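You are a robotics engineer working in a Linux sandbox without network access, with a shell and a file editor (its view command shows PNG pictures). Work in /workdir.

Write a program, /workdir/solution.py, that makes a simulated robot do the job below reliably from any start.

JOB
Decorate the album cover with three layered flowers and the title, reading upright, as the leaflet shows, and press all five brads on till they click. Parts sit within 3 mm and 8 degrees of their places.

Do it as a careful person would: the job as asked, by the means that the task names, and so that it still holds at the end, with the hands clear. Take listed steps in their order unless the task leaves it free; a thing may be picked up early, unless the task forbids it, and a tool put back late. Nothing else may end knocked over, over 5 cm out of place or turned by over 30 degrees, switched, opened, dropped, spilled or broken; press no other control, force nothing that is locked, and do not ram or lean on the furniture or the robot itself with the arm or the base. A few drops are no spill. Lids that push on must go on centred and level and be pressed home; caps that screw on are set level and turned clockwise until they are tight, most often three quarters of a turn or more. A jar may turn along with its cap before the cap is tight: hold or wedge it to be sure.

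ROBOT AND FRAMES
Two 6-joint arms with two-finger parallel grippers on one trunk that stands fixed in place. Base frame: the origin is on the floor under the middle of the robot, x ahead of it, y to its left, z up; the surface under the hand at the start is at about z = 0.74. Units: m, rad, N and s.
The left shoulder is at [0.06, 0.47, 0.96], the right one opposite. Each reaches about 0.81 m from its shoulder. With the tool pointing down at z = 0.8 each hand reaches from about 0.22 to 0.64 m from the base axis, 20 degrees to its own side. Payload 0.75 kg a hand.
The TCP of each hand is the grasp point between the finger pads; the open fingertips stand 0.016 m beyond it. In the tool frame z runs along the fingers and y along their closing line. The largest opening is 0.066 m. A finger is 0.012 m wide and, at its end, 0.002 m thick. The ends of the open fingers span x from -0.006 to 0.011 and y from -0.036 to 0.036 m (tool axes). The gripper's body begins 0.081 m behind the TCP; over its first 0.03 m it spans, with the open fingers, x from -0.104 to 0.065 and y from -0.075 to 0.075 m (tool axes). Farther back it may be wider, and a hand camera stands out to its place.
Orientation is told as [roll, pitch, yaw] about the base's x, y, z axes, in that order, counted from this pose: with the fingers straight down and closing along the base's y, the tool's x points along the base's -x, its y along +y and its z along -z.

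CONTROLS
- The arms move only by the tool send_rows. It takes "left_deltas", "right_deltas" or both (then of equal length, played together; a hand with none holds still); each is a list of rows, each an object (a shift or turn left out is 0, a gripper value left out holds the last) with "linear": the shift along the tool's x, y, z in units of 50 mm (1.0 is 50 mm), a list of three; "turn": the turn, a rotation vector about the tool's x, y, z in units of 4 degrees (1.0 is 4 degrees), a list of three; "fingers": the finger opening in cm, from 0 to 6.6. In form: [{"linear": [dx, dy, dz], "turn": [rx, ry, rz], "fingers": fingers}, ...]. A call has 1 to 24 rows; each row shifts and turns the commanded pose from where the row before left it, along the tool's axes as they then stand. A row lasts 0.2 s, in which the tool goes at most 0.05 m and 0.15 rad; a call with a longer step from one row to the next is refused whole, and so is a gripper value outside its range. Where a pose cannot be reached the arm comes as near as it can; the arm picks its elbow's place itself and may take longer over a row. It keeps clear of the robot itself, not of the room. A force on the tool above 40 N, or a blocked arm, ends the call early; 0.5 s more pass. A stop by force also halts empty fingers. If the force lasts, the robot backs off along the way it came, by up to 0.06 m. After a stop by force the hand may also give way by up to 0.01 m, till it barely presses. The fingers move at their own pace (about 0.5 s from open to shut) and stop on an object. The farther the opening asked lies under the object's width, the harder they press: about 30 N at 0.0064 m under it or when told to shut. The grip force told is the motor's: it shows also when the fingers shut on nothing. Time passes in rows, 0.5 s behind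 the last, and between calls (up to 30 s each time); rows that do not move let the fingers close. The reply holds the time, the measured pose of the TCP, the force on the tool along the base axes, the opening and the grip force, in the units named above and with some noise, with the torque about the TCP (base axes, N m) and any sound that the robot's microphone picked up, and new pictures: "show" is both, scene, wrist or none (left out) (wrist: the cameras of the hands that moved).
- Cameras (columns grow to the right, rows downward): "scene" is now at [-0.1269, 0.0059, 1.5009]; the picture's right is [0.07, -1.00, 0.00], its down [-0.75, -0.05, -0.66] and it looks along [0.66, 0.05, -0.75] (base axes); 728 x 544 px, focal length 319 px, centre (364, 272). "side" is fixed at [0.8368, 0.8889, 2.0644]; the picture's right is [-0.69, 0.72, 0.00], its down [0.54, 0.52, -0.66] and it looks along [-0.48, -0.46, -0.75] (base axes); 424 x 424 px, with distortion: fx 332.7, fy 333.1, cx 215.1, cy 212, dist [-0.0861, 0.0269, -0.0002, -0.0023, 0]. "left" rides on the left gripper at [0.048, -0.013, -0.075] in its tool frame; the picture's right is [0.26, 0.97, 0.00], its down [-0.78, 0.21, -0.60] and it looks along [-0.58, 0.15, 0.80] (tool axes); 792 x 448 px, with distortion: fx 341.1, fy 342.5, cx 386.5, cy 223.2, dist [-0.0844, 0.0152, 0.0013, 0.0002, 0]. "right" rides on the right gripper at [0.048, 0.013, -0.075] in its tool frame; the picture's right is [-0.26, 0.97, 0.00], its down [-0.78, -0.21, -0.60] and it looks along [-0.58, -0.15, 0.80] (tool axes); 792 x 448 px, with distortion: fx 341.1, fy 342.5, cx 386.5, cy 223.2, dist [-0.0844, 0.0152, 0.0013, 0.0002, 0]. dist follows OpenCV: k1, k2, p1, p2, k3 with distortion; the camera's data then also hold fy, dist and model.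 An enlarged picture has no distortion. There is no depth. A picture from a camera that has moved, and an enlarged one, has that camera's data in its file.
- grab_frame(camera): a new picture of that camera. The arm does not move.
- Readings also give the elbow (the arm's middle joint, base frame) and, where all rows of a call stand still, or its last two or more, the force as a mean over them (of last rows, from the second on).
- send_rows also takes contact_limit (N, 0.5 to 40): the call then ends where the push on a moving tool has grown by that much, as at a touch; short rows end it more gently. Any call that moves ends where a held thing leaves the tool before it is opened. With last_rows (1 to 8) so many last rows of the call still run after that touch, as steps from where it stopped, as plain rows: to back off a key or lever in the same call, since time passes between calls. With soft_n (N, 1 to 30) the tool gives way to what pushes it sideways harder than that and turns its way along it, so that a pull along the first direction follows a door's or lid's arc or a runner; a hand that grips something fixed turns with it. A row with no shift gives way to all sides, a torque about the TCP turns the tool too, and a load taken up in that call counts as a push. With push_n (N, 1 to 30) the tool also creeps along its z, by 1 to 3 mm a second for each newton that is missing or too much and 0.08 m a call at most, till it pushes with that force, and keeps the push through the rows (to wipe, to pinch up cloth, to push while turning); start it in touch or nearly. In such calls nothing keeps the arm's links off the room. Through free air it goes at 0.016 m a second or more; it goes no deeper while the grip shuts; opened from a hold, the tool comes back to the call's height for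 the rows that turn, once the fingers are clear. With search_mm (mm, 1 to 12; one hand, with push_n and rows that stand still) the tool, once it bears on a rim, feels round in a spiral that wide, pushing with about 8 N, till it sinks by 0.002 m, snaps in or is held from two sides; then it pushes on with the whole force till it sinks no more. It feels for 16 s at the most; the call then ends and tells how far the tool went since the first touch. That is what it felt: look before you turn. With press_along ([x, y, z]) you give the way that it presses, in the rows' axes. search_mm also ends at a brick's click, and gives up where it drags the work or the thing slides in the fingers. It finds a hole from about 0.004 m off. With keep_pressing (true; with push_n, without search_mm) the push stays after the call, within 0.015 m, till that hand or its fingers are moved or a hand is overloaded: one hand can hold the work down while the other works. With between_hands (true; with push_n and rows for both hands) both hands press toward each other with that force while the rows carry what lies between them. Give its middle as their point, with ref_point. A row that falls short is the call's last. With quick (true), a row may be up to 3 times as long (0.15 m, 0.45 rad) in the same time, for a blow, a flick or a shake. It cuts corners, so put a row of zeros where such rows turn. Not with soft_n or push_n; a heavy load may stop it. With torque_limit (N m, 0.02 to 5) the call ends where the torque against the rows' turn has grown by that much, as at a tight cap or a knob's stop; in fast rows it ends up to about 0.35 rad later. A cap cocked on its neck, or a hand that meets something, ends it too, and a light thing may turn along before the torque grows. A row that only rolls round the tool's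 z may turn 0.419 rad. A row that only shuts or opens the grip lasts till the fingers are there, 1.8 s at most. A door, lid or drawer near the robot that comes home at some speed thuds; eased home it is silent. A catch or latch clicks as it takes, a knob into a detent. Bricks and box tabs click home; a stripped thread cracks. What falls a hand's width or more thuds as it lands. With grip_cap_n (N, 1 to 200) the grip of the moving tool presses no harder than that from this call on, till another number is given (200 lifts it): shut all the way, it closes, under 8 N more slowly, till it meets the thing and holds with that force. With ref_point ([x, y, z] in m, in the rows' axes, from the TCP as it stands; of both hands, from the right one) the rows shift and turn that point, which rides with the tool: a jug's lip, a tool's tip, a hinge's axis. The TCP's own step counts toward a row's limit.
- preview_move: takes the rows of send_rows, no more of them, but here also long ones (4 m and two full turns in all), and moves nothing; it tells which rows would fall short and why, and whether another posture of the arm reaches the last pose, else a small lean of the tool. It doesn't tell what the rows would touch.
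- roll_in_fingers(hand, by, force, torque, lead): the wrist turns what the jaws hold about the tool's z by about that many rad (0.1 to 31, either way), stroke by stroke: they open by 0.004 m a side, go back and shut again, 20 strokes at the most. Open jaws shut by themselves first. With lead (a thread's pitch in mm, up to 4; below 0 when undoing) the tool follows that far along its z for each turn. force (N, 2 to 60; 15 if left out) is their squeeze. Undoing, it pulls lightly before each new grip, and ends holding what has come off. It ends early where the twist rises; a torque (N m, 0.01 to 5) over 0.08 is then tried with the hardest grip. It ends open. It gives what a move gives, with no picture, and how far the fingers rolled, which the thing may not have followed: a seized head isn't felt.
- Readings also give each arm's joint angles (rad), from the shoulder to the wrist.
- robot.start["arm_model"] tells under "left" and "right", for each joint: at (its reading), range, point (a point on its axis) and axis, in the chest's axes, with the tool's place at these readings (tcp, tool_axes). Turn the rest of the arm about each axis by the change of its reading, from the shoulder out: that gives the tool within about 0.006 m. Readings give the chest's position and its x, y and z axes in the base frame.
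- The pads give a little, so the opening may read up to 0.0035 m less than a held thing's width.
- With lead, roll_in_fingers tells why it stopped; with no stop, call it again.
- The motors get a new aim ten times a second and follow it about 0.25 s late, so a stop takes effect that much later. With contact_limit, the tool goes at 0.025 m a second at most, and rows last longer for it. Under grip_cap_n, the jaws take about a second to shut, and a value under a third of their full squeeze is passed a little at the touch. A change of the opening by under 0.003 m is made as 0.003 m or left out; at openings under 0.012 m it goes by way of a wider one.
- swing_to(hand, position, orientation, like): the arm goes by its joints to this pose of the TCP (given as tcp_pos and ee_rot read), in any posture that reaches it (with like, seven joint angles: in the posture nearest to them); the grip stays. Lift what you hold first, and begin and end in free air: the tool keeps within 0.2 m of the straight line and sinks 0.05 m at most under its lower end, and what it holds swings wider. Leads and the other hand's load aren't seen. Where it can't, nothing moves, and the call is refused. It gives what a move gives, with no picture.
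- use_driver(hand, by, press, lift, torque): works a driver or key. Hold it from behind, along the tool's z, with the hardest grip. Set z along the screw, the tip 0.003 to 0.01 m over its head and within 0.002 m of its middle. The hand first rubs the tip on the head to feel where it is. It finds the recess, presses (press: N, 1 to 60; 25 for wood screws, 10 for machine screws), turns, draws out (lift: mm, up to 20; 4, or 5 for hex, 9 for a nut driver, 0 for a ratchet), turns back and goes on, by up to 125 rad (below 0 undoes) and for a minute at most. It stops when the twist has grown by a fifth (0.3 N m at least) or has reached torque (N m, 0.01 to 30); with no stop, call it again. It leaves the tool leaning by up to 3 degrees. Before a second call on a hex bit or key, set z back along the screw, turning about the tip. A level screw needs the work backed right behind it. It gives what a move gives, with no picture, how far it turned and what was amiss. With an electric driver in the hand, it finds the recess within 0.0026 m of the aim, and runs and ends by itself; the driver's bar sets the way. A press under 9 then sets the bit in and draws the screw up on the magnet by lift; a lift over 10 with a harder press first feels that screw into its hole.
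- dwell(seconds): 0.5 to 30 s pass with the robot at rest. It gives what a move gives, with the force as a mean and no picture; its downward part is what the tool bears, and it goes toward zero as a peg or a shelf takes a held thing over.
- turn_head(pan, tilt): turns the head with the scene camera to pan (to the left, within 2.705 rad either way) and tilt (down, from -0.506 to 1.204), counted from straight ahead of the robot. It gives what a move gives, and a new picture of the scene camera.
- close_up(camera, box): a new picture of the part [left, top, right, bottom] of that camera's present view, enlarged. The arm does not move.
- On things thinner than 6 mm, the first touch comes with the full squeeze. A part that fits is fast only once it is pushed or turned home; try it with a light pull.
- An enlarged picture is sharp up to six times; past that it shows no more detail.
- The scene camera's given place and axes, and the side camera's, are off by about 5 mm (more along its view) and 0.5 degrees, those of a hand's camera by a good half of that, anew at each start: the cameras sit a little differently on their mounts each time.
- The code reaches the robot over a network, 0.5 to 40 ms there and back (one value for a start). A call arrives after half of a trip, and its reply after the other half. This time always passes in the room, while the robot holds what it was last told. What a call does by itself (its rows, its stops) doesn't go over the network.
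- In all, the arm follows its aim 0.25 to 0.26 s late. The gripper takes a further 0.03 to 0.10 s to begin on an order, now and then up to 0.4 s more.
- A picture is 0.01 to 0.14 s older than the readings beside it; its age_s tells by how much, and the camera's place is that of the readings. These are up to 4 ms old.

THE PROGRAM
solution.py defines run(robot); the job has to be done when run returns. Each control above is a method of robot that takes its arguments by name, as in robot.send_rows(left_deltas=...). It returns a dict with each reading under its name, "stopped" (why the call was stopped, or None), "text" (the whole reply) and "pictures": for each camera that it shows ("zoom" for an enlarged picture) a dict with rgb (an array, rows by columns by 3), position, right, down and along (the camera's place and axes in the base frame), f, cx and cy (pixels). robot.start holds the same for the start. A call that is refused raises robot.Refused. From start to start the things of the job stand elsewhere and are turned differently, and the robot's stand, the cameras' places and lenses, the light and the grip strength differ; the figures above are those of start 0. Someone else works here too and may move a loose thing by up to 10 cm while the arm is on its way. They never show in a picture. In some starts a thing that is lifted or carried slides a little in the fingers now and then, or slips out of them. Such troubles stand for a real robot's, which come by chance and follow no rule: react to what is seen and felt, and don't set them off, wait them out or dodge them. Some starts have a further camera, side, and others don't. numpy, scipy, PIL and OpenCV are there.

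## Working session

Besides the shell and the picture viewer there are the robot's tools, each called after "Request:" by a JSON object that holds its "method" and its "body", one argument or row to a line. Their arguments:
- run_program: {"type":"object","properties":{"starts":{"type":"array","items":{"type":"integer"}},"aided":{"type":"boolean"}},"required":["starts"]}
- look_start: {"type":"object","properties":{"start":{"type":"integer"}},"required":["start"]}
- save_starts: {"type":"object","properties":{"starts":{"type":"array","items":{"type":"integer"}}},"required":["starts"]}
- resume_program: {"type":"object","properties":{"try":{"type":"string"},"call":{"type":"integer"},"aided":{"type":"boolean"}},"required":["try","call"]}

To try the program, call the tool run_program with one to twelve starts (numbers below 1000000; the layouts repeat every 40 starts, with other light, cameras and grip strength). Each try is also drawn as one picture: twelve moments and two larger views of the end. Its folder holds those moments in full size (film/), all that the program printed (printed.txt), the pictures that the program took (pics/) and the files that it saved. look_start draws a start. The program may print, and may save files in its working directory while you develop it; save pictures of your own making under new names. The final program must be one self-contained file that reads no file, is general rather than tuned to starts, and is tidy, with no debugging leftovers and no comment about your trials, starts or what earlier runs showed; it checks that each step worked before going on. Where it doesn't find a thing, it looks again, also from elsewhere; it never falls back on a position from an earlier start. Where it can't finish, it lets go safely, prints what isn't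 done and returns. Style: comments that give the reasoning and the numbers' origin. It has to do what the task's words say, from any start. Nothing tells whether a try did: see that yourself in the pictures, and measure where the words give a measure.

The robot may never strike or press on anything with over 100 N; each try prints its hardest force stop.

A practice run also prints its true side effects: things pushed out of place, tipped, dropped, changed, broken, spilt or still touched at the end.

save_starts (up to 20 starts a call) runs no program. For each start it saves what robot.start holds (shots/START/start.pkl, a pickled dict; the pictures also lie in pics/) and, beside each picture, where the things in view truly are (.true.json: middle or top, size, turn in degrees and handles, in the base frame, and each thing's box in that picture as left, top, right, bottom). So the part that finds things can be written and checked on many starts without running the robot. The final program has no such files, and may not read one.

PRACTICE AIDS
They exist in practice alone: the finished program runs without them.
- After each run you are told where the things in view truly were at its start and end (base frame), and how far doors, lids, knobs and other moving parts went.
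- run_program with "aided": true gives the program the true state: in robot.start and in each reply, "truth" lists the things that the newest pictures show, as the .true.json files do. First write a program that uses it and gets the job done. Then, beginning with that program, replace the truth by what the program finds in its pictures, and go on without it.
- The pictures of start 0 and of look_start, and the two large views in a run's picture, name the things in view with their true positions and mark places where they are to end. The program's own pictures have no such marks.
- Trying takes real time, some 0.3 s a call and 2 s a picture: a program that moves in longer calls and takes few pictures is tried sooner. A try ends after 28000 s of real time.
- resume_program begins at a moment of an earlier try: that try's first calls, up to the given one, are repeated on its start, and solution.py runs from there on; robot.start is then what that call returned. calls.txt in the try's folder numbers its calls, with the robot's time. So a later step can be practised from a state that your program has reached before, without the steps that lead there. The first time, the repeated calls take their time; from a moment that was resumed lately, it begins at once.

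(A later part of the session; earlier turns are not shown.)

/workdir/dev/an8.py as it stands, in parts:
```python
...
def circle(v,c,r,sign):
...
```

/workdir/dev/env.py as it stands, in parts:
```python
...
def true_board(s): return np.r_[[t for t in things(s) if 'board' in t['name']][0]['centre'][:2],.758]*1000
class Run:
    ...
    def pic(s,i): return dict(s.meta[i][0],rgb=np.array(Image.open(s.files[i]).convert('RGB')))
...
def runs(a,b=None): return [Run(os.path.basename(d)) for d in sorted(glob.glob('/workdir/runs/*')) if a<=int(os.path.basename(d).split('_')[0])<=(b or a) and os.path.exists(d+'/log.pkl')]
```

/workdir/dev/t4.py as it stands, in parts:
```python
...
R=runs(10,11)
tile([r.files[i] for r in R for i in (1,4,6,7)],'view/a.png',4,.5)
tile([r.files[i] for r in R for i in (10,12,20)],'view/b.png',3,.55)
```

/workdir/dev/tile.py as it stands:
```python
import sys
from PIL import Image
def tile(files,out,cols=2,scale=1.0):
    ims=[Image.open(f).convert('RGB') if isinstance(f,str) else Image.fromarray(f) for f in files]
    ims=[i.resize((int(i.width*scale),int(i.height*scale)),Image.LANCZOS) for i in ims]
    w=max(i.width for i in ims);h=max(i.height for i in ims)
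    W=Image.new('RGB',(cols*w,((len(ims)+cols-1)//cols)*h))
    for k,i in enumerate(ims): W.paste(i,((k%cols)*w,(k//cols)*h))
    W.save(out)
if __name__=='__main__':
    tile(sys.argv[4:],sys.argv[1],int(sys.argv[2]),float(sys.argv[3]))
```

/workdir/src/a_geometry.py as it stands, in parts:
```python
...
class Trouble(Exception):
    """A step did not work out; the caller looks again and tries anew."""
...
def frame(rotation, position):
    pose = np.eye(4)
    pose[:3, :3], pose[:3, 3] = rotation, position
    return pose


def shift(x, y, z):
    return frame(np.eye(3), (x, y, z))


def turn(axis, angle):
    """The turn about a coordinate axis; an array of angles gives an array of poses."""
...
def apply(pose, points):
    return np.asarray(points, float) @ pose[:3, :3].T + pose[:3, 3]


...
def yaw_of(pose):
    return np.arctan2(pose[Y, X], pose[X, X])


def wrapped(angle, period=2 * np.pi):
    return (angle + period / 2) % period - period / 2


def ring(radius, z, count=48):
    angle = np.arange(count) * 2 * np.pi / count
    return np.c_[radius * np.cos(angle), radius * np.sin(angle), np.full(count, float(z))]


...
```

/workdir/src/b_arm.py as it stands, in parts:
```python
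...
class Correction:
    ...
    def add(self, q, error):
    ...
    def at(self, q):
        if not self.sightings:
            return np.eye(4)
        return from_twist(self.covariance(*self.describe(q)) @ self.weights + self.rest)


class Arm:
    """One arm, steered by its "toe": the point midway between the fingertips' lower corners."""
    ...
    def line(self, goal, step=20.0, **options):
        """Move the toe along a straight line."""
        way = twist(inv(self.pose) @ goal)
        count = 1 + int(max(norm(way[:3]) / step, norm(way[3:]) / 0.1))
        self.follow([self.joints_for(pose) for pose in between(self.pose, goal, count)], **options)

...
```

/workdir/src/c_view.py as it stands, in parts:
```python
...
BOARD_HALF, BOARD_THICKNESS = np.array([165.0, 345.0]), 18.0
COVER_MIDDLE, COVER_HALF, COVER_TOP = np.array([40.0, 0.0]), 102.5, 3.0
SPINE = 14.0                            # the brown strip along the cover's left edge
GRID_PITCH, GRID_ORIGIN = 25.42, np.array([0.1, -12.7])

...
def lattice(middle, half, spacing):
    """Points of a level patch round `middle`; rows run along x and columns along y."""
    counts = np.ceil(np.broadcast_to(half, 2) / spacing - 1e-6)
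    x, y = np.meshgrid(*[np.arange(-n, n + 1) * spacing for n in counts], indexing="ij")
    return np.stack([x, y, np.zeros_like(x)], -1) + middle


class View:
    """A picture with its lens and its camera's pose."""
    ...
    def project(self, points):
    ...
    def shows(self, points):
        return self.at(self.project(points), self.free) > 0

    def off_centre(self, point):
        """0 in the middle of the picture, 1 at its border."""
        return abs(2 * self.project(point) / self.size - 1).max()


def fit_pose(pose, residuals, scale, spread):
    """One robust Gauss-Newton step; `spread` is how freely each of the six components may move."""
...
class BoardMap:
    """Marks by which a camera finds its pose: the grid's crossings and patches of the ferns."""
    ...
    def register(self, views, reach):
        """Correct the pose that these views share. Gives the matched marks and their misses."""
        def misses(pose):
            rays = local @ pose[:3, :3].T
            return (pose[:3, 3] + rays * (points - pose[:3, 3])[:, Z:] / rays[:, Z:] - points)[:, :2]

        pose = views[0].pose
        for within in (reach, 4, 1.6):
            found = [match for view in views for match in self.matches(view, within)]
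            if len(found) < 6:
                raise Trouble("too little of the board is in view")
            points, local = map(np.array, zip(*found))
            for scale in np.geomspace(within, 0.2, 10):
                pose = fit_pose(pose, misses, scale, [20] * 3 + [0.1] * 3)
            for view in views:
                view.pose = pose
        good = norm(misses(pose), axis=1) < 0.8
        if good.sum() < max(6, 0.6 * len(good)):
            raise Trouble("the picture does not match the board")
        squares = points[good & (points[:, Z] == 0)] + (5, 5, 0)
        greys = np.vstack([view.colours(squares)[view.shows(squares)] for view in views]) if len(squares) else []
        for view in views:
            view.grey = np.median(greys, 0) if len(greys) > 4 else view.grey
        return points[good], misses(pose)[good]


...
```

```bash
cd /workdir; cat > src/d_parts.py <<'EOF'


# ---------------------------------------------------------------------------------------------
# Finding things by their outlines
# ---------------------------------------------------------------------------------------------

# Red, green and blue as multiples of the board's grey, which takes out light and colour cast.
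COLOURS = {"white": (1.73, 1.68, 1.69), "yellow": (1.74, 1.40, 0.15), "red": (1.31, 0.37, 0.34),
           "pink": (1.73, 1.18, 1.37), "orange": (1.71, 0.87, 0.26), "brown": (1.21, 0.80, 0.49),
           "teal": (0.37, 0.83, 0.86), "cream": (1.76, 1.64, 1.46), "copper": (0.56, 0.31, 0.13),
           "black": (0.25, 0.25, 0.25)}


def colour_gap(colours, grey, name):
    """How far these colours are from the named one, in whatever shade or highlight."""
    shades = np.geomspace(0.4, 2.6 if name == "copper" else 1.15, 12)
    tones = np.sqrt(np.minimum(shades[:, None] * grey * COLOURS[name], 255) + 8)
    seen = np.sqrt(colours + 8)
    return np.min([norm(seen - tone, axis=-1) / norm(tone) for tone in np.float32(tones)], 0)


def loop(points):
    """The points of a closed curve, each with the curve's direction there."""
    return np.c_[points, np.roll(points, -1, 0) - np.roll(points, 1, 0)]


def strokes(ends, spacing):
    """Points along straight edges, each with its edge's direction."""
    rows = []
    for start, end in ends:
        count = 1 + int(norm(end - start) / spacing)
        rows += [np.r_[start + (end - start) * (k + 0.5) / count, end - start] for k in range(count)]
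    return np.array(rows)


def silhouette(view, pose, corners, spacing):
    """The outline of a convex body as this camera sees it."""
    hull = corners[cv2.convexHull(np.float32(view.project(apply(pose, corners))), returnPoints=False)[:, 0]]
    return strokes(zip(hull, np.roll(hull, -1, 0)), spacing)


class Rosette:
    """A paper flower with a hub; at yaw 0 a petal points to the right, as in the leaflet."""

    height = 5.0

    def __init__(self, radius, petals):
        self.radius, self.period = radius, 2 * np.pi / petals
        self.width = 1.9 * radius                       # what the fingers close on
        self.grips = np.arange(18, 360, 36)             # headings at which they bear squarely
        self.footprint = (0, 0, radius)
        self.skin = np.r_[ring(0.6 * radius, 1, 12), ring(0.8 * radius, 1, 12)]
        rim = ring(1, 0, 12 * petals)
        off_petal = wrapped(np.arctan2(rim[:, Y], rim[:, X]) + np.pi / 2, self.period) / self.period
        rim *= (1.02 * radius * np.maximum(0.93, 1 - 0.07 * abs(3 * off_petal) ** 2.3))[:, None]
        self.outline = np.r_[loop(rim), loop(ring(6.18, 2.5, 20)), loop(ring(2.55, 2.5, 20))]

    def edges(self, view, pose):
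        return self.outline


class Title:
    """The title plate; at yaw 0 it reads upright."""

    height, width, radius, period = 4.0, 32.0, 50.0, np.pi
    grips = np.array([90, 270])
    footprint = (16, 47, 0)
    holes = np.array([(0, 37, 0), (0, -37, 0)])
    corners = np.array(list(itertools.product((-16.0, 16.0), (-47, 47), (-2, 2))))
    skin = np.array(list(itertools.product((-12, 12), range(-42, 43, 12), [2])))

    def edges(self, view, pose):
        return np.vstack([silhouette(view, pose, self.corners, 3)]
                         + [loop(ring(2.75, 2, 16) + hole) for hole in self.holes])

    @staticmethod
    def upright(view, pose):
        """Whether the word reads upright in this pose: only tall letters stand out of the line."""
        points = lattice((0, 0, 2), (11, 24), 0.3)
        light = view.colours(apply(pose, points))[..., 1]
        ink = light < 0.7 * cv2.dilate(light, np.ones((9, 9), np.uint8))
        heights = points[ink & view.shows(apply(pose, points))][:, X]
        if len(heights) < 300:
            raise Trouble("the title's lettering cannot be read")
        return ((heights - heights.mean()) ** 3).mean() > 0


class Brad:
    """A copper cap, chamfered on top, with the hole for the post in its flat underside."""

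    height, width, radius, period = 10.0, 14.0, 7.0, 0
    grips = np.arange(0, 360, 10)
    footprint = (0, 0, 7)
    corners = np.r_[ring(7, -5), ring(7, 2), ring(5, 5)]
    skin = np.r_[ring(4, 5, 8), ring(5.5, 3, 12)]

    def edges(self, view, pose):
        return silhouette(view, pose, self.corners, 1)


class Disc:
    """A flat circle: the foot of a post, or the hole in a brad."""

    period = 0

    def __init__(self, radius):
        self.radius = radius
        self.skin = ring(0.75 * radius, 0, 12)

    def edges(self, view, pose):
        return loop(ring(self.radius, 0, 40))


class Fingers:
    """The two fingers at an opening, in the toe's frame, as measured in hand pictures."""

    def __init__(self, opening):
        self.opening = opening
        self.radius = opening / 2 + 20
        self.skin = np.array([self.section(side, back).mean(0) for side in (-1, 1) for back in (6, 12, 18)])

    def section(self, side, back):
        """A finger's corners so far behind its end: inner lower, inner upper, outer upper, outer lower."""
        inner, outer = self.opening / 2 - 0.15 + 0.104 * back, self.opening / 2 + 1.4 + 0.45 * back
        lower, upper = -0.375 * back, 10 + 0.2 * back
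        return np.array([(lower, inner, back), (upper, inner, back),
                         (upper, outer, back), (lower, outer, back)]) * (1, side, -1)

    def edges(self, view, pose):
        ends = []
        for side in (-1, 1):
            end, behind = self.section(side, 0), self.section(side, 16)
            ends += [(end[0], end[1]), (end[0], behind[0]), (end[2], behind[2])]
        return strokes(ends, 0.7)

    def hide(self, view, toe):
        """Mark the pixels that the fingers cover, and a little more for their blurred edges."""
        for side in (-1, 1):
            corners = apply(toe, np.r_[self.section(side, 0), self.section(side, 70)])
            hull = cv2.convexHull(np.int32(view.project(corners).round()))
            cv2.fillConvexPoly(view.free, hull, 0)
            cv2.polylines(view.free, [hull], True, 0, 5)


def search(view, shape, colour, trials, reach, count=3):
    """Likely poses: each trial pose is slid level, up to `reach`, over edges and colour that suit."""
    spacing = 0.6 if shape.radius < 10 or reach < 20 else 1.0
    border = int(shape.radius / spacing) + 12
    camera, found, layers = view.pose[:3, 3], [], {}
    for trial in trials:
        middle = trial[:3, 3]
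        if tuple(middle) not in layers:
            points = lattice(middle, reach + border * spacing, spacing)
            colours, shown = cv2.GaussianBlur(view.colours(points), (0, 0), 0.6), view.shows(points)
            dx, dy = np.gradient(np.log(colours + 15), axis=(0, 1))
            # An edge's direction as a doubled angle, so that light-dark and dark-light count
            # alike; its strength levels off, so that no single hard edge decides.
            gain = shown / ((dx * dx + dy * dy).sum(-1) + 0.005)
            edges = [cv2.GaussianBlur(np.float32(layer.sum(-1) * gain), (0, 0), 1)
                     for layer in (dx * dx - dy * dy, 2 * dx * dy)]
            likeness = np.exp(-(colour_gap(colours, view.grey, colour) / 0.08) ** 2)
            layers[tuple(middle)] = points, *edges, np.float32(np.where(shown, likeness, 0.5))
        points, straight, slanted, likeness = layers[tuple(middle)]

        def on_plane(local):
            rays = apply(trial, local) - camera
            return (camera + rays * (middle - camera)[Z] / rays[:, Z:] - middle)[:, :2] / spacing

        def mean_over(layer, local, weights):
            kernel = np.zeros((2 * border + 1,) * 2, np.float32)
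            cells = np.clip(on_plane(local).round().astype(int) + border, 0, 2 * border)
            np.add.at(kernel, tuple(cells.T), weights / len(local))
            return cv2.matchTemplate(layer, kernel, cv2.TM_CCORR)

        outline, along = np.hsplit(shape.edges(view, trial), 2)
        direction = on_plane(outline + 0.01 * along) - on_plane(outline)
        doubled = 2 * np.arctan2(direction[:, X], -direction[:, Y])
        score = ((mean_over(straight, outline, np.cos(doubled)) + mean_over(slanted, outline, np.sin(doubled)))
                 * mean_over(likeness, shape.skin, 1))
        peaks = (score == cv2.dilate(score, np.ones((11, 11), np.uint8))) & (score > 0.03)
        found += [(score[i, j], frame(trial[:3, :3], points[i + border, j + border]))
                  for i, j in np.argwhere(peaks)]
    return [pose for _, pose in sorted(found, key=lambda entry: -entry[0])[:count]]


def nearest_edges(view, pose, edges, reach):
    """For each point of an outline: the sharpest edge within `reach` mm across it.

    Gives that edge's pixel, the outline's normal in pixels per mm, and whether there is an edge.
    """
    points = apply(pose, edges[:, :3])
    pixels = view.project(points)
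    normals = (view.project(apply(pose, edges[:, :3] + 0.01 * edges[:, 3:])) - pixels)[:, ::-1] * (1, -1)
    normals /= norm(normals, axis=1, keepdims=True) + 1e-12
    scale = view.focal[0] / apply(inv(view.pose), pose[:3, 3])[Z]
    half = np.ceil(2 * max(reach * scale, 1.2)) + 5
    steps = np.arange(-half, half + 1) / 2
    profile = view.at(pixels[:, None] + steps[:, None] * normals[:, None])
    slope = gaussian_filter1d(profile, 1.4, axis=1, order=1) / (profile.mean(1, keepdims=True) + 15)
    # A change of hue counts for more than one of brightness, which a shadow makes too.
    strength = norm(slope - 0.6 * slope.mean(-1, keepdims=True), axis=-1)
    best = strength[:, 5:-5].argmax(1) + 5
    before, peak, after = (strength[np.arange(len(best)), best + k] for k in (-1, 0, 1))
    sharp = (peak > np.maximum(before, after)) & (peak > 0.009)
    offset = steps[best] + sharp * (before - after) / (4 * (before - 2 * peak + after) - 1e-12)
    return pixels + offset[:, None] * normals, normals / scale, sharp & view.shows(points)


def refine(view, shape, pose, spread, reaches=(2.0, 1.0, 0.6)):
    """Fit the shape's outline to the picture. Gives the pose and the share of it that is met."""
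    def misses(trial):
        return ((view.project(apply(trial, edges[:, :3])) - pixels) * normals).sum(1, keepdims=True)[sharp]

    for reach in reaches:
        edges = shape.edges(view, pose)
        pixels, normals, sharp = nearest_edges(view, pose, edges, reach)
        if sharp.sum() < 10:
            return pose, 0.0
        for scale in (reach / 2, reach / 3, reach / 4):
            pose = fit_pose(pose, misses, scale, spread)
    shown = view.shows(apply(pose, edges[:, :3])).sum()
    return pose, np.exp(-(misses(pose) / 0.4) ** 2).sum() / max(shown, 0.55 * len(edges))


def colour_of(view, shape, pose):
    points = apply(pose, shape.skin)
    shown = view.shows(points)
    return np.median(view.colours(points)[shown], 0) if shown.any() else np.zeros(3)


def measure_toe(view, arm):
    """Where the fingertips are relative to the TCP, as seen from the camera's nominal mount."""
    true_pose, view.pose = view.pose, arm.mount
    fingers = Fingers(arm.width)
    trials = [shift(-0.55 * depth, 0, 16 + depth) for depth in range(-9, 10, 3)]   # along the view
    fits = [refine(view, fingers, pose, [2, 2, 2, 0, 0, 0])
            for pose in search(view, fingers, "black", trials, 12)]
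    view.pose = true_pose
    return max(fits, key=lambda fit: fit[1], default=(None, 0.0))
EOF
cat > dev/t6.py <<'EOF'
from env import *
R=runs(11)
class FR: pass
for r in R:
    fr=FR(); fr.start=r['start'][0]['reply']
    for h in('left','right'):
        a=Arm(fr,h); T=[]; g=r['map'][0]['grey']; t=time.time()
        for d in r['look']:
            if d['hand']!=h: continue
            v=View(r.pic(d['pic']),d['pose']); g=v.grey=d['grey'] if d['grey'] is not None else g; a.width=d['width']
            p,q=measure_toe(v,a); T.append(np.r_[p[:3,3],q] if q else np.zeros(4))
        T=np.array(T); m=np.median(T,0); pr=[d for d in r['press'] if d['hand']==h and d['z']==-3][0]
        print(r.start,h,m,'sd',T[:-1].std(0),'minq',T[:-1,3].min().round(2),'narrow',T[-1]-m,'contact z',apply(pr['pose'],m[:3]-(-2,0,16))[2].round(2),round((time.time()-t)/len(T),2))
EOF
python dev/t6.py
```

```text
15 left [-2.44 -1.13 14.35  0.94] sd [0.03 0.01 0.1  0.03] minq 0.88 narrow [ 0.82 -0.25 -1.88 -0.04] contact z 3.37 0.39
15 right [-4.01 -0.9  19.51  0.98] sd [0.01 0.   0.04 0.01] minq 0.96 narrow [-0.02  0.01  0.02 -0.06] contact z 3.57 0.36
16 left [-0.37 -1.88 17.14  0.83] sd [0.03 0.02 0.14 0.01] minq 0.81 narrow [-4.16  0.55 10.51 -0.05] contact z 3.54 0.37
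16 right [-3.15 -2.76 16.67  0.93] sd [0.02 0.01 0.04 0.02] minq 0.88 narrow [ 0.2   0.08 -0.59 -0.02] contact z 3.47 0.34
23 left [-3.18 -0.43 17.    0.87] sd [0.06 0.02 0.07 0.02] minq 0.83 narrow [-0.61  0.08  1.35 -0.01] contact z 3.7 0.41
23 right [ 0.7  -0.7  13.17  0.96] sd [0.02 0.01 0.03 0.01] minq 0.94 narrow [ 0.19  0.07 -0.5  -0.01] contact z 3.6 0.41
25 left [ 1.02  0.26 13.37  0.98] sd [0.   0.01 0.02 0.01] minq 0.96 narrow [ 0.27 -0.13 -0.64 -0.06] contact z 3.64 0.32
25 right [-4.54  0.2  19.05  0.92] sd [0.03 0.   0.03 0.01] minq 0.9 narrow [ 0.25  0.04 -0.55  0.04] contact z 3.9 0.41
28 left [-5.64 -0.93 17.24  0.78] sd [0.09 0.03 0.08 0.02] minq 0.74 narrow [ 0.93 -0.19 -1.46  0.15] contact z 3.8 0.41
28 right [-4.05  1.31 13.25  0.97] sd [0.01 0.   0.02 0.01] minq 0.95 narrow [ 0.36  0.12 -0.69 -0.03] contact z 4.09 0.38
31 left [ 0.74  1.16 17.2   0.96] sd [0.01 0.01 0.03 0.01] minq 0.93 narrow [ 0.04 -0.05 -0.04 -0.01] contact z 4.36 0.43
31 right [-2.78  1.4  22.91  0.97] sd [0.   0.   0.02 0.03] minq 0.89 narrow [-0.29 -0.05  0.75 -0.05] contact z 3.54 0.34
```

```bash
cd /workdir; cat >> src/d_parts.py <<'EOF'


def ground(place):
    """Height of the cover, the board or the table, whichever is uppermost there."""
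    if abs(place[:2] - COVER_MIDDLE).max() < COVER_HALF:
        return COVER_TOP
    return 0.0 if (abs(place[:2]) < BOARD_HALF + 1).all() else -BOARD_THICKNESS


class Part:
    """One thing to put on the cover: what it looks like, where it is and where it belongs."""

    def __init__(self, name, shape, colour, place):
        self.name, self.shape, self.colour = name, shape, colour
        self.place = shift(*place)      # poses are those of a part's middle
        self.pose = None
        self.done = False

    def candidates(self, view, around, reach, levels, count=3):
        """Poses in which such a part is seen near there, best first, standing on one of the levels."""
        yaws = np.radians(np.arange(-90, 90, 6)) if isinstance(self.shape, Title) else [0]
        trials = [shift(*around[:2], level + self.shape.height / 2) @ turn(Z, yaw)
                  for level in levels for yaw in yaws]
        fits = [self.fit(view, pose) for pose in search(view, self.shape, self.colour, trials, reach, count)]
        return sorted([fit for fit in fits if fit[1] > 0.5], key=lambda fit: -fit[1])

    def fit(self, view, pose, rise=None):
        """The part's exact pose near this one, and how well it is met: 0 for the wrong colour."""
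        if rise is None:                # only from nearby does its size tell its height
            rise = 3 if view.pose[Z, 3] < 300 else 0
        turns = (0, 1 / 3, -1 / 3) if isinstance(self.shape, Rosette) else (0,)
        spread = [2, 2, rise, 0, 0, 0.1 if self.shape.period else 0]
        pose, quality = max((refine(view, self.shape, pose @ turn(Z, share * self.shape.period), spread)
                             for share in turns), key=lambda fit: fit[1])
        colour = colour_of(view, self.shape, pose)
        rival = {"orange": "brown", "brown": "orange"}.get(self.colour, self.colour)
        if colour_gap(colour, view.grey, self.colour) > min(0.13, colour_gap(colour, view.grey, rival)):
            return pose, 0.0
        return pose, quality
EOF
cat > dev/t7.py <<'EOF'
from env import *
R=runs(10,11)
L,M,S=Rosette(26,8),Rosette(19.6,7),Rosette(14,6)
parts=[Part(c,s,c,(x,y,14.5)) for s,y,cs in((L,265,'white red yellow'),(M,175,'pink orange brown'),(S,-250,'white teal yellow')) for x,c in zip((80,-10,-100),cs.split())]+[Part('title',Title(),'cream',(-115,0,12)),Part('brad',Brad(),'copper',(0,0,0)),Part('disc',Disc(5.65),'cream',(0,0,0))]
Disc.height=0
E={}; T={'s':0,'w':0}
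for r in R:
    m=r['map'][0]; vs=[(i,m['pose'],m['grey'],'s',None) for i in m['pics']]+[(d['pic'],d['pose'],d['grey'],'w',d) for d in r['look'] if d['grey'] is not None and d['width']>60][::2]
    brads=np.unique([np.array(t['centre'])*1000-true_board(r.start) for d in r['call'] for t in d['reply'].get('truth',[]) if 'brad' in t['name']],axis=0)
    fr=type('F',(),{'start':r['start'][0]['reply']})
    for i,pose,g,k,d in vs:
        v=View(r.pic(i),pose); v.grey=g
        if d:
            a=Arm(fr,d['hand']); Fingers(d['width']).hide(v,v.pose@inv(a.mount)@measure_toe(v,a)[0])
        ray=v.pose[:3,:3]@np.r_[(v.size/2-v.centre)/v.focal,1]; c=v.pose[:3,3]-ray*v.pose[2,3]/ray[2]
        for p in parts:
            tr=brads if p.name=='brad' else np.array([(90,45,3),(95,-55,3),(-15,58,3),(-10,-8,3),(-10,-82,3)]) if p.name=='disc' else p.place[None,:3,3]
            t0=time.time(); F=p.candidates(v,c,150,{'brad':[0],'disc':[3],'title':[10]}.get(p.name,[12]),8 if len(tr)>1 else 3); T[k]+=time.time()-t0
            for t in tr:
                if v.shows(ring(p.shape.radius,0)+t).all() and not any(norm(f[0][:2,3]-t[:2])<4 for f in F): print('MISS',r.start,k,i,p.name,t)
            for f,q in F:
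                e=min(f[:3,3]-tr,key=norm)
                if norm(e[:2])>4: print('FALSE',r.start,k,i,p.name,p.shape.radius,f[:3,3],round(q,2))
                else: E.setdefault((k,p.shape.radius),[]).append(np.r_[e,np.degrees(wrapped(yaw_of(f),p.shape.period or 1)),q])
for k in sorted(E): A=np.array(E[k]); print(k,len(A),A.mean(0),A.std(0),A[:,4].min().round(2))
print(T)
EOF
python dev/t7.py
```

```text
MISS 4 s 2 white [ 80.  265.   14.5]
FALSE 4 s 6 disc 5.65 [ 251.78 -108.15    3.  ] 0.51
FALSE 4 w 8 title 50.0 [-124.87   -2.15    0.36] 0.76
MISS 4 w 8 brad [  48. -122.    5.]
FALSE 4 w 10 title 50.0 [-83.03 -10.14  15.26] 0.6
FALSE 4 w 10 title 50.0 [-83.03   2.6   15.27] 0.56
MISS 4 w 12 pink [ 80.  175.   14.5]
FALSE 4 w 12 pink 19.6 [-100.25  174.52   14.09] 0.56
FALSE 4 w 12 disc 5.65 [ 78.04 174.82   4.01] 0.53
FALSE 4 w 14 title 50.0 [-81.38  -8.23   5.28] 0.66
FALSE 4 w 16 title 50.0 [  15.92 -118.21   13.85] 0.67
FALSE 4 w 16 title 50.0 [   7.06 -118.19   13.96] 0.57
MISS 4 w 18 disc [ 95 -55   3]
FALSE 4 w 20 title 50.0 [  16.2  -133.66   13.37] 0.52
MISS 4 w 20 disc [-10 -82   3]
FALSE 4 w 22 title 50.0 [-115.25   -9.56   11.15] 0.59
FALSE 4 w 22 title 50.0 [-115.26  -22.5    11.16] 0.54
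FALSE 4 w 22 title 50.0 [-82.99 -27.32  16.39] 0.53
MISS 15 s 1 yellow [-100.   265.    14.5]
MISS 15 s 2 white [ 80.  265.   14.5]
FALSE 15 s 4 disc 5.65 [248.75  77.74   3.  ] 0.63
MISS 15 w 8 brad [ -60. -126.    5.]
FALSE 15 w 8 disc 5.65 [ 90.3  169.15   7.15] 0.61
FALSE 15 w 10 title 50.0 [-82.96  -0.4   16.08] 0.55
FALSE 15 w 12 brad 7.0 [-10.05 160.23  -2.74] 0.51
MISS 15 w 12 disc [-15  58   3]
MISS 15 w 14 brad [-155.  -81.    5.]
FALSE 15 w 14 brad 7.0 [  3.23 183.22   3.84] 0.56
FALSE 15 w 14 brad 7.0 [ -8.01 192.16   5.46] 0.52
MISS 15 w 17 orange [-10.  175.   14.5]
MISS 15 w 17 brown [-100.   175.    14.5]
FALSE 15 w 17 title 50.0 [-123.12    0.15    0.53] 0.83
FALSE 15 w 17 title 50.0 [-123.07  -16.57    0.7 ] 0.54
FALSE 15 w 17 brad 7.0 [-160.79  -82.05   -1.97] 0.89
FALSE 15 w 19 title 50.0 [  37.45 -128.46   15.86] 0.58
FALSE 15 w 19 title 50.0 [  45.33 -128.43   15.78] 0.57
MISS 15 w 19 disc [-15  58   3]
MISS 15 w 19 disc [-10  -8   3]
MISS 15 w 23 brad [-142. -234.    5.]
MISS 15 w 23 disc [-10 -82   3]
FALSE 15 w 25 title 50.0 [  54.95 -117.58   12.63] 0.6
FALSE 15 w 25 title 50.0 [-75.12 -54.43  10.11] 0.57
MISS 16 s 2 white [ 80.  265.   14.5]
FALSE 16 s 2 title 50.0 [134.93 292.35  12.  ] 0.52
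FALSE 16 s 6 title 50.0 [ 134.93 -290.2    12.  ] 0.51
FALSE 16 w 10 title 50.0 [-82.81  -2.39  17.18] 0.6
FALSE 16 w 10 title 50.0 [-82.82  -9.25  17.22] 0.59
FALSE 16 w 12 brown 19.6 [-10.08 174.99  14.78] 0.58
FALSE 16 w 12 brad 7.0 [ -9.7  159.63  -4.03] 0.51
MISS 16 w 12 disc [-15  58   3]
FALSE 16 w 19 title 50.0 [  33.08 -128.26   15.53] 0.6
FALSE 16 w 19 title 50.0 [  40.81 -128.3    15.63] 0.58
MISS 16 w 19 disc [-10  -8   3]
FALSE 16 w 21 disc 5.65 [  75.48 -252.18    6.9 ] 0.53
FALSE 16 w 21 disc 5.65 [  80.74 -249.51   -2.14] 0.5
MISS 16 w 23 disc [-10 -82   3]
MISS 16 w 25 disc [-10 -82   3]
MISS 23 s 1 yellow [-100.   265.    14.5]
MISS 23 s 2 white [ 80.  265.   14.5]
FALSE 23 s 2 title 50.0 [134.07 291.8   12.  ] 0.53
FALSE 23 s 2 brad 7.0 [  8.84 179.57   5.  ] 0.56
FALSE 23 s 6 title 50.0 [ 134.06 -215.32   12.  ] 0.53
FALSE 23 s 6 title 50.0 [ 134.06 -157.07   12.  ] 0.51
MISS 23 w 8 brad [-145. -165.    5.]
MISS 23 w 8 brad [ -60. -189.    5.]
MISS 23 w 8 brad [   6. -172.    5.]
FALSE 23 w 10 title 50.0 [-83.04  10.91  15.92] 0.63
FALSE 23 w 10 title 50.0 [-83.05   2.6   15.98] 0.56
MISS 23 w 10 brad [-145. -165.    5.]
FALSE 23 w 12 title 50.0 [ 60.39 127.     4.72] 0.53
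FALSE 23 w 12 title 50.0 [ 35.08 126.88   4.62] 0.52
FALSE 23 w 12 brad 7.0 [ -9.68 161.51  -1.76] 0.62
MISS 23 w 12 disc [-15  58   3]
FALSE 23 w 12 disc 5.65 [ 73.88 178.65   9.79] 0.54
FALSE 23 w 14 title 50.0 [-115.1   -13.73   11.01] 0.51
FALSE 23 w 19 title 50.0 [  22.5  -126.22   11.29] 0.58
FALSE 23 w 19 title 50.0 [  33.04 -126.21   11.29] 0.56
FALSE 23 w 19 title 50.0 [  41.61 -126.23   11.35] 0.54
MISS 23 w 19 disc [-10  -8   3]
FALSE 23 w 21 pink 19.6 [  79.17 -250.67   12.21] 0.57
MISS 23 w 23 disc [-10 -82   3]
FALSE 23 w 25 title 50.0 [  54.84 -117.51   12.45] 0.53
MISS 25 s 2 white [ 80.  265.   14.5]
MISS 25 s 6 brad [ 182. -176.  -13.]
MISS 25 w 8 brad [ -90. -152.    5.]
FALSE 25 w 10 title 50.0 [-82.91  -3.75  17.07] 0.61
FALSE 25 w 10 title 50.0 [-82.92  -1.21  17.14] 0.55
FALSE 25 w 12 brown 19.6 [-10.06 174.9   14.7 ] 0.54
FALSE 25 w 12 title 50.0 [ 37.3  127.2    5.03] 0.54
MISS 25 w 12 disc [-15  58   3]
FALSE 25 w 12 disc 5.65 [ 75.81 176.41   6.63] 0.52
FALSE 25 w 12 disc 5.65 [ 87.58 165.78   4.59] 0.51
FALSE 25 w 14 title 50.0 [-115.15   12.55   11.25] 0.52
FALSE 25 w 14 brad 7.0 [ -9.48 191.06   6.99] 0.5
MISS 25 w 17 orange [-10.  175.   14.5]
MISS 25 w 17 brown [-100.   175.    14.5]
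FALSE 25 w 17 title 50.0 [-116.95  -15.77    9.67] 0.66
FALSE 25 w 17 title 50.0 [-116.86  -24.48    9.83] 0.51
FALSE 25 w 19 title 50.0 [  16.26 -128.1    14.25] 0.61
FALSE 25 w 19 title 50.0 [  -1.25 -126.49   10.68] 0.52
FALSE 25 w 19 title 50.0 [  33.13 -126.04   10.78] 0.5
MISS 25 w 19 disc [-10  -8   3]
MISS 25 w 21 brad [ 182. -176.  -13.]
FALSE 25 w 21 disc 5.65 [ 177.85 -183.9    10.13] 0.52
MISS 25 w 23 disc [-10 -82   3]
MISS 28 s 2 white [ 80.  265.   14.5]
FALSE 28 s 2 title 50.0 [133.96 157.08  12.  ] 0.51
FALSE 28 s 6 title 50.0 [ 133.97 -291.75   12.  ] 0.55
MISS 28 s 6 brad [ 173. -230.  -13.]
FALSE 28 w 8 title 50.0 [-118.95   -1.64    6.69] 0.57
MISS 28 w 8 brad [  -1. -136.    5.]
FALSE 28 w 8 brad 7.0 [  1.71 175.96   4.39] 0.57
FALSE 28 w 8 brad 7.0 [  2.65 177.7   12.95] 0.53
FALSE 28 w 10 title 50.0 [-83.08 -10.45  16.08] 0.62
FALSE 28 w 10 title 50.0 [-83.07   2.22  16.05] 0.6
FALSE 28 w 12 title 50.0 [ 46.17 130.07   7.57] 0.51
FALSE 28 w 12 title 50.0 [ 37.88 127.72   5.48] 0.5
MISS 28 w 12 disc [-15  58   3]
FALSE 28 w 12 disc 5.65 [105.26 111.74   3.09] 0.54
FALSE 28 w 14 title 50.0 [-82.01  -5.8    7.  ] 0.74
MISS 28 w 17 orange [-10.  175.   14.5]
MISS 28 w 17 brown [-100.   175.    14.5]
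FALSE 28 w 19 title 50.0 [-77.95 -34.48   6.67] 0.54
FALSE 28 w 19 title 50.0 [-78.12 -25.11   6.24] 0.51
MISS 28 w 19 disc [-10  -8   3]
FALSE 28 w 25 title 50.0 [  60.38 -117.43   12.35] 0.55
MISS 31 s 2 white [ 80.  265.   14.5]
FALSE 31 s 6 title 50.0 [ 133.84 -291.13   12.  ] 0.57
FALSE 31 s 6 title 50.0 [ 133.84 -260.67   12.  ] 0.53
FALSE 31 w 8 title 50.0 [-115.94   16.57   10.33] 0.55
MISS 31 w 8 brad [-153. -233.    5.]
MISS 31 w 8 brad [ -47. -202.    5.]
MISS 31 w 8 brad [  -1. -139.    5.]
FALSE 31 w 10 title 50.0 [-83.04  12.91  16.03] 0.62
FALSE 31 w 10 title 50.0 [-83.05  -2.16  16.07] 0.59
FALSE 31 w 10 brad 7.0 [-197.78   -3.55    5.66] 0.56
FALSE 31 w 12 brown 19.6 [-10.02 174.88  14.64] 0.56
FALSE 31 w 12 title 50.0 [  8.92 127.18   4.91] 0.51
FALSE 31 w 12 brad 7.0 [-10.   161.5   -1.87] 0.52
MISS 31 w 12 disc [-15  58   3]
MISS 31 w 14 brad [-162.  -61.    5.]
FALSE 31 w 14 brad 7.0 [-22.44 177.97   5.3 ] 0.52
MISS 31 w 17 orange [-10.  175.   14.5]
MISS 31 w 17 brown [-100.   175.    14.5]
FALSE 31 w 19 title 50.0 [  16.22 -128.41   14.65] 0.57
FALSE 31 w 19 title 50.0 [   3.33 -128.5    14.76] 0.56
FALSE 31 w 19 title 50.0 [  38.86 -126.44   11.37] 0.55
MISS 31 w 19 disc [-10  -8   3]
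FALSE 31 w 23 title 50.0 [  11.82 -129.44    8.07] 0.58
MISS 31 w 23 disc [-10 -82   3]
FALSE 31 w 25 title 50.0 [  58.95 -117.37   13.09] 0.67
('s', 5.65) 53 [0.15 0.06 0.   0.   0.9 ] [0.1  0.05 0.   0.   0.03] 0.82
('s', 7.0) 48 [ 0.26 -0.11  0.    0.    0.87] [0.15 0.08 0.   0.   0.03] 0.77
('s', 14) 28 [ 0.03 -0.1   0.    0.33  0.63] [0.12 0.07 0.   1.33 0.03] 0.57
('s', 19.6) 28 [-0.03  0.13  0.   -0.11  0.62] [0.05 0.07 0.   0.46 0.03] 0.57
('s', 26) 18 [-0.04  0.29  0.    1.23  0.54] [0.19 0.19 0.   1.19 0.03] 0.5
('s', 50.0) 7 [-0.33  0.12  0.   -0.01  0.82] [0.05 0.04 0.   0.03 0.03] 0.76
('w', 5.65) 72 [ 0.09  0.19 -0.22  0.    0.92] [0.3  0.64 1.08 0.   0.09] 0.59
('w', 7.0) 52 [-0.05  0.03  0.02  0.    0.84] [0.53 0.54 1.35 0.   0.08] 0.51
('w', 14) 22 [-0.13 -0.26 -0.64 -0.33  0.71] [1.02 0.69 1.34 1.29 0.05] 0.62
('w', 19.6) 13 [-0.39  0.69 -0.4   1.21  0.6 ] [0.75 0.98 1.34 4.27 0.07] 0.51
('w', 26) 14 [-0.84  0.02 -1.42  0.34  0.6 ] [0.81 0.17 0.54 0.41 0.03] 0.54
('w', 50.0) 40 [-0.98 -0.2  -1.36  0.01  0.84] [0.88 0.64 0.99 0.17 0.12] 0.56
{'s': 100.5775694847107, 'w': 161.3591480255127}
```

```bash
cd /workdir; cat >> dev/env.py <<'EOF'
def overlay(v,shape,pose,size=330,label='',extra=()):
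    e=shape.edges(v,pose); uv=v.project(apply(pose,e[:,:3])); c=(uv.min(0)+uv.max(0))/2; k=size/((uv.max(0)-uv.min(0)).max()*1.25+16)
    g=np.stack(np.meshgrid(np.arange(size),np.arange(size)),-1); px=(g-size/2)/k+c
    im=(255*(v.at(px)/255)**.75).astype(np.uint8); im[(v.at(px,v.free)==0)&(g.sum(-1)%9==0)]=(0,0,200)
    p,n,sharp=nearest_edges(v,pose,e,.6)
    for a,b,s in zip(uv,p,sharp):
        cv2.circle(im,tuple(((a-c)*k+size/2).round().astype(int).tolist()),1,(0,255,0) if s else (255,0,255),-1)
    for a in extra: cv2.drawMarker(im,tuple(((v.project(np.array(a,float))-c)*k+size/2).round().astype(int).tolist()),(0,255,255),0,8)
    cv2.putText(im,label,(3,12),0,.42,(255,255,255)); return im
EOF
cat > dev/t8.py <<'EOF'
from env import *
R=runs(10,11)
L,M,S=Rosette(26,8),Rosette(19.6,7),Rosette(14,6)
parts=[Part(c,s,c,(x,y,14.5)) for s,y,cs in((L,265,'white red yellow'),(M,175,'pink orange brown'),(S,-250,'white teal yellow')) for x,c in zip((80,-10,-100),cs.split())]+[Part('title',Title(),'cream',(-115,0,12))]
r=R[3]; m=r['map'][0]; ims=[]
P={d['pic']:d['pose'] for d in r['look']}
for i,k in((2,0),(1,2),(1,5),(6,6),(3,9),(12,1),(11,5),(13,3),(20,6),(10,9)):
    v=View(r.pic(i),P.get(i,m['pose'])); v.grey=m['grey']; p=parts[k]; f,q=p.fit(v,p.place,0); ims.append(overlay(v,p.shape,f,300,str((f-p.place)[:2,3])+'%.2f'%q))
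tile(ims,'view/a.png',5)
for k,p in enumerate(parts):
    out=[]
    for r in R:
        for d in r['look']:
            if norm(d['pose'][:2,3]-p.place[:2,3])<45:
                v=View(r.pic(d['pic']),d['pose']); v.grey=d['grey']; f,q=p.fit(v,p.place,0); e=p.shape.edges(v,f); px,n,sh=nearest_edges(v,f,e,.6)
                uv=v.project(apply(f,e[:,:3])); res=((px-uv)*n).sum(1)*np.sign(((uv-uv.mean(0))*n).sum(1))
                G=(slice(0,-40),slice(-40,-20),slice(-20,None)) if k<9 else (abs(e[:,0])>15.9,abs(e[:,1])>46.9,slice(-32,None))
                out.append(np.r_[(f-p.place)[:2,3],[np.median(res[g][sh[g]]) if sh[g].any() else np.nan for g in G],[sh[g].mean() for g in G]])
    if out: print(p.name,p.shape.radius,len(out),np.nanmean(out,0),np.nanstd(out,0)[:5])
EOF
python dev/t8.py
```

```text
red 26 7 [-0.03  0.22 -0.23 -0.03 -0.16  0.97  0.95  0.5 ] [0.04 0.03 0.02 0.02 0.2 ]
pink 19.6 7 [ 0.15  0.06  0.09 -0.02  0.02  1.    0.97  1.  ] [0.03 0.05 0.03 0.03 0.05]
brown 19.6 7 [-0.11  0.    0.03 -0.01 -0.03  1.    0.99  0.64] [0.03 0.02 0.01 0.03 0.04]
white 14 7 [ 0.17 -0.01  0.15 -0.01 -0.03  1.    0.91  1.  ] [0.02 0.02 0.01 0.04 0.02]
teal 14 7 [ 0.02 -0.06 -0.02 -0.01 -0.11  1.    1.    0.54] [0.03 0.02 0.01 0.01 0.07]
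yellow 14 7 [-0.11 -0.09 -0.1  -0.03 -0.07  0.99  1.    0.28] [0.03 0.04 0.11 0.02 0.36]
title 50.0 7 [-0.14  0.14 -0.12 -0.1  -0.02  0.94  1.    1.  ] [0.07 0.02 0.04 0.05 0.02]
```

View /workdir/view/a.png

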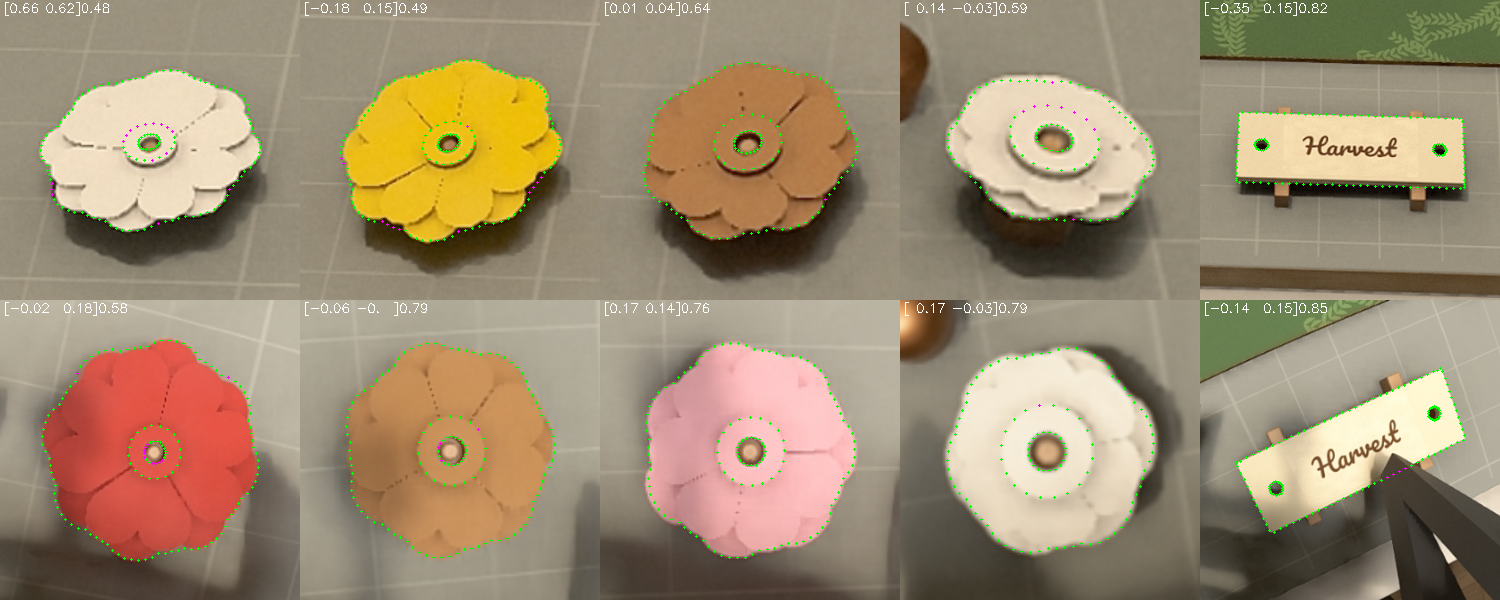

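```bash
cd /workdir; python - <<'EOF'
s=open('src/d_parts.py').read()
def rep(a,b):
    global s
    assert s.count(a)==1,(s.count(a),a); s=s.replace(a,b)
rep('''def colour_gap(colours, grey, name):
    """How far these colours are from the named one, in whatever shade or highlight."""
    shades = np.geomspace(0.4, 2.6 if name == "copper" else 1.15, 12)
    tones = np.sqrt(np.minimum(shades[:, None] * grey * COLOURS[name], 255) + 8)
    seen = np.sqrt(colours + 8)
    return np.min([norm(seen - tone, axis=-1) / norm(tone) for tone in np.float32(tones)], 0)
''','''def colour_gap(colours, grey, name, darkest=0.3):
    """How far these colours are from the named one, in the shade or light that suits best."""
    shades = np.geomspace(0.15, 2.6, 30) if name == "copper" else np.geomspace(darkest, 1.25, 20)
    tones = np.sqrt(np.minimum(shades[:, None] * grey * COLOURS[name], 255) + 8, dtype=np.float32)
    seen = np.sqrt(colours + 8)
    squares = ((seen ** 2).sum(-1, keepdims=True) - 2 * seen @ tones.T) / (tones ** 2).sum(1) + 1
    return np.sqrt(np.maximum(squares.min(-1), 0))
''')
rep('''def loop(points):
    """The points of a closed curve, each with the curve's direction there."""
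    return np.c_[points, np.roll(points, -1, 0) - np.roll(points, 1, 0)]
''','''def loop(points, slack=1.0):
    """A closed curve as rows of point, direction and slack (how inexact the edge is, 1 at best)."""
    return np.c_[points, np.roll(points, -1, 0) - np.roll(points, 1, 0), np.full(len(points), slack)]
''')
rep('"""Points along straight edges, each with its edge\'s direction."""','"""Straight edges, in the same form."""')
rep("/ count, end - start] for","/ count, end - start, 1] for")
rep("rim *= (1.02 * radius","rim *= (1.015 * radius")
rep('''        self.outline = np.r_[loop(rim), loop(ring(6.18, 2.5, 20)), loop(ring(2.55, 2.5, 20))]

    def edges(self, view, pose):
        return self.outline
''','''        self.petals = loop(rim, 2.0)                    # no two petals are quite alike

    def outline(self, view, pose):
        return self.petals
''')
rep('''    height = 5.0

''','''    height = 5.0
    inner = np.r_[loop(ring(6.18, 2.5, 20)), loop(ring(2.53, 2.5, 20))]     # hub and hole

''')
rep("itertools.product((-16.0, 16.0), (-47, 47), (-2, 2))","itertools.product((-15.9, 15.9), (-46.9, 46.9), (-2, 2))")
rep('''
    def edges(self, view, pose):
        return np.vstack([silhouette(view, pose, self.corners, 3)]
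                         + [loop(ring(2.75, 2, 16) + hole) for hole in self.holes])
''','''    inner = np.vstack([loop(ring(2.75, 2, 20) + hole) for hole in holes])

    def outline(self, view, pose):
        return silhouette(view, pose, self.corners, 3)
''')
rep('''
    def edges(self, view, pose):
        return silhouette(view, pose, self.corners, 1)''','''    inner = NO_EDGES

    def outline(self, view, pose):
        return silhouette(view, pose, self.corners, 1)''')
rep('''    period = 0

''','''    height, period, inner = 0.0, 0, NO_EDGES

''')
rep('''    def edges(self, view, pose):
        return loop(ring(self.radius''','''    def outline(self, view, pose):
        return loop(ring(self.radius''')
rep('''    def edges(self, view, pose):
        ends = []''','''    def outline(self, view, pose):
        ends = []''')
rep('''    def __init__(self, opening):''','''    inner = NO_EDGES

    def __init__(self, opening):''')
rep('''class Rosette:''','''NO_EDGES = np.zeros((0, 7))


class Rosette:''')
rep("outline, along = np.hsplit(shape.edges(view, trial), 2)","outline, along, _ = np.hsplit(shape.outline(view, trial), [3, 6])")
rep('''    half = np.ceil(2 * max(reach * scale, 1.2)) + 5
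''','''    within = np.maximum(reach * scale * edges[:, 6:], 1.5)
    half = np.ceil(2 * within.max()) + 5
''')
rep("best = strength[:, 5:-5].argmax(1) + 5","best = (strength * (abs(steps) <= within)).argmax(1)")
rep('''        return ((view.project(apply(trial, edges[:, :3])) - pixels) * normals).sum(1, keepdims=True)[sharp]''','''        gaps = (view.project(apply(trial, edges[:, :3])) - pixels) * normals / edges[:, 6:]
        return gaps.sum(1, keepdims=True)[sharp]''')
rep("edges = shape.edges(view, pose)","edges = np.r_[shape.outline(view, pose), shape.inner]")
rep("reaches=(2.0, 1.0, 0.6)","reaches=(1.5, 0.9, 0.6)")
rep('''def colour_of(view, shape, pose):
    points = apply(pose, shape.skin)
    shown = view.shows(points)
    return np.median(view.colours(points)[shown], 0) if shown.any() else np.zeros(3)
''','''def coloured_share(view, shape, colour, pose):
    """The share of the outline that has this colour on its inside and another on its outside."""
    rim = view.project(apply(pose, shape.outline(view, pose)[:, :3]))
    outward = rim - view.project(pose[:3, 3])
    outward *= 3 / norm(outward, axis=1, keepdims=True)
    shown = view.at(rim - outward, view.free) * view.at(rim + outward, view.free) > 0
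    inside, outside = view.at(rim - 1.5 * outward), view.at(rim + outward)
    gap_in, gap_out = colour_gap(np.array([inside, outside]), view.grey, colour)
    differs = (gap_out > gap_in + 0.04) | (inside.sum(1) > 1.06 * outside.sum(1))
    return (shown & differs & (gap_in < 0.12)).sum() / max(shown.sum(), 0.5 * len(rim))
''')
rep('''        colour = colour_of(view, self.shape, pose)
        rival = {"orange": "brown", "brown": "orange"}.get(self.colour, self.colour)
        if colour_gap(colour, view.grey, self.colour) > min(0.13, colour_gap(colour, view.grey, rival)):
            return pose, 0.0
        return pose, quality
''','''        skin = apply(pose, self.shape.skin)
        colours = view.colours(skin)[view.shows(skin)]
        if len(colours) < 5:
            return pose, 0.0
        gaps = [np.median(colour_gap(colours, view.grey, name))
                for name in (self.colour, LOOK_ALIKE.get(self.colour, self.colour))]
        if gaps[0] > min(0.1, gaps[1]):
            return pose, 0.0
        return pose, quality * coloured_share(view, self.shape, self.colour, pose)
''')
rep('''           "black": (0.25, 0.25, 0.25)}
''','''           "black": (0.25, 0.25, 0.25)}
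LOOK_ALIKE = {"orange": "brown", "brown": "orange", "pink": "white"}
''')
open('src/d_parts.py','w').write(s)
s=open('src/c_view.py').read()
rep('''        squares = points[good & (points[:, Z] == 0)] + (5, 5, 0)
        greys = np.vstack([view.colours(squares)[view.shows(squares)] for view in views]) if len(squares) else []
        for view in views:
            view.grey = np.median(greys, 0) if len(greys) > 4 else view.grey
        return points[good], misses(pose)[good]
''','''        # The white balance comes from the plain ground round the marks, where it is not in shadow.
        greys = []
        for point in points[good]:
            view = min(views, key=lambda view: view.off_centre(point))
            plain = np.percentile(view.colours(point + ring(6, 0, 21)), 30, axis=0)
            greys.append(plain / COVER_GREEN if point[Z] else plain)
        greys.sort(key=sum)
        for view in views:
            view.grey = np.median(greys[len(greys) // 3:], 0)
        return points[good], misses(pose)[good]
''')
rep('''GRID_PITCH, GRID''','''COVER_GREEN = np.array([0.50, 0.69, 0.42])      # as multiples of the board's grey
GRID_PITCH, GRID''')
open('src/c_view.py','w').write(s)
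s=open('dev/env.py').read(); rep("e=shape.edges(v,pose)","e=np.r_[shape.outline(v,pose),shape.inner]"); open('dev/env.py','w').write(s)
s=open('dev/t7.py').read()
rep("    fr=type(","    sv=[View(r.pic(i),m['pose']) for i in m['pics']]; bm=BoardMap(sv); print(r.start,sv[0].grey/m['grey'])\n    fr=type(")
rep("        if d:\n","        if d:\n            bm.register([v],4)\n")
rep("R=runs(10,11)","R=runs(10,11)[1::3]+runs(10)")
rep("        ray=v.pose","            if i==12: im=v.rgb.astype(np.uint8); im[v.free==0,2]=150; tile([im],'view/a.png',1)\n        ray=v.pose")
open('dev/t7.py','w').write(s)
EOF
export OMP_NUM_THREADS=1 OPENBLAS_NUM_THREADS=1; python dev/t7.py
```

```text
15 [1. 1. 1.]Traceback (most recent call last):
  File "/workdir/dev/t7.py", line 21, in <module>
    t0=time.time(); F=p.candidates(v,c,150,{'brad':[0],'disc':[3],'title':[10]}.get(p.name,[12]),8 if len(tr)>1 else 3); T[k]+=time.time()-t0
                      ~~~~~~~~~~~~^^^^^^^^^^^^^^^^^^^^^^^^^^^^^^^^^^^^^^^^^^^^^^^^^^^^^^^^^^^^^^^^^^^^^^^^^^^^^^^^^^^^^
  File "/workdir/src/d_parts.py", line 280, in candidates
    fits = [self.fit(view, pose) for pose in search(view, self.shape, self.colour, trials, reach, count)]
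            ~~~~~~~~^^^^^^^^^^^^
  File "/workdir/src/d_parts.py", line 289, in fit
    pose, quality = max((refine(view, self.shape, pose @ turn(Z, share * self.shape.period), spread)
                    ~~~^^^^^^^^^^^^^^^^^^^^^^^^^^^^^^^^^^^^^^^^^^^^^^^^^^^^^^^^^^^^^^^^^^^^^^^^^^^^^
                         for share in turns), key=lambda fit: fit[1])
                         ^^^^^^^^^^^^^^^^^^^^^^^^^^^^^^^^^^^^^^^^^^^^
  File "/workdir/src/d_parts.py", line 289, in <genexpr>
    pose, quality = max((refine(view, self.shape, pose @ turn(Z, share * self.shape.period), spread)
                         ~~~~~~^^^^^^^^^^^^^^^^^^^^^^^^^^^^^^^^^^^^^^^^^^^^^^^^^^^^^^^^^^^^^^^^^^^^^
  File "/workdir/src/d_parts.py", line 227, in refine
    pixels, normals, sharp = nearest_edges(view, pose, edges, reach)
                             ~~~~~~~~~~~~~^^^^^^^^^^^^^^^^^^^^^^^^^^
  File "/workdir/src/d_parts.py", line 202, in nearest_edges
    normals = (view.project(apply(pose, edges[:, :3] + 0.01 * edges[:, 3:])) - pixels)[:, ::-1] * (1, -1)
                                        ~~~~~~~~~~~~~^~~~~~~~~~~~~~~~~~~~~
ValueError: operands could not be broadcast together with shapes (136,3) (136,4) 
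```

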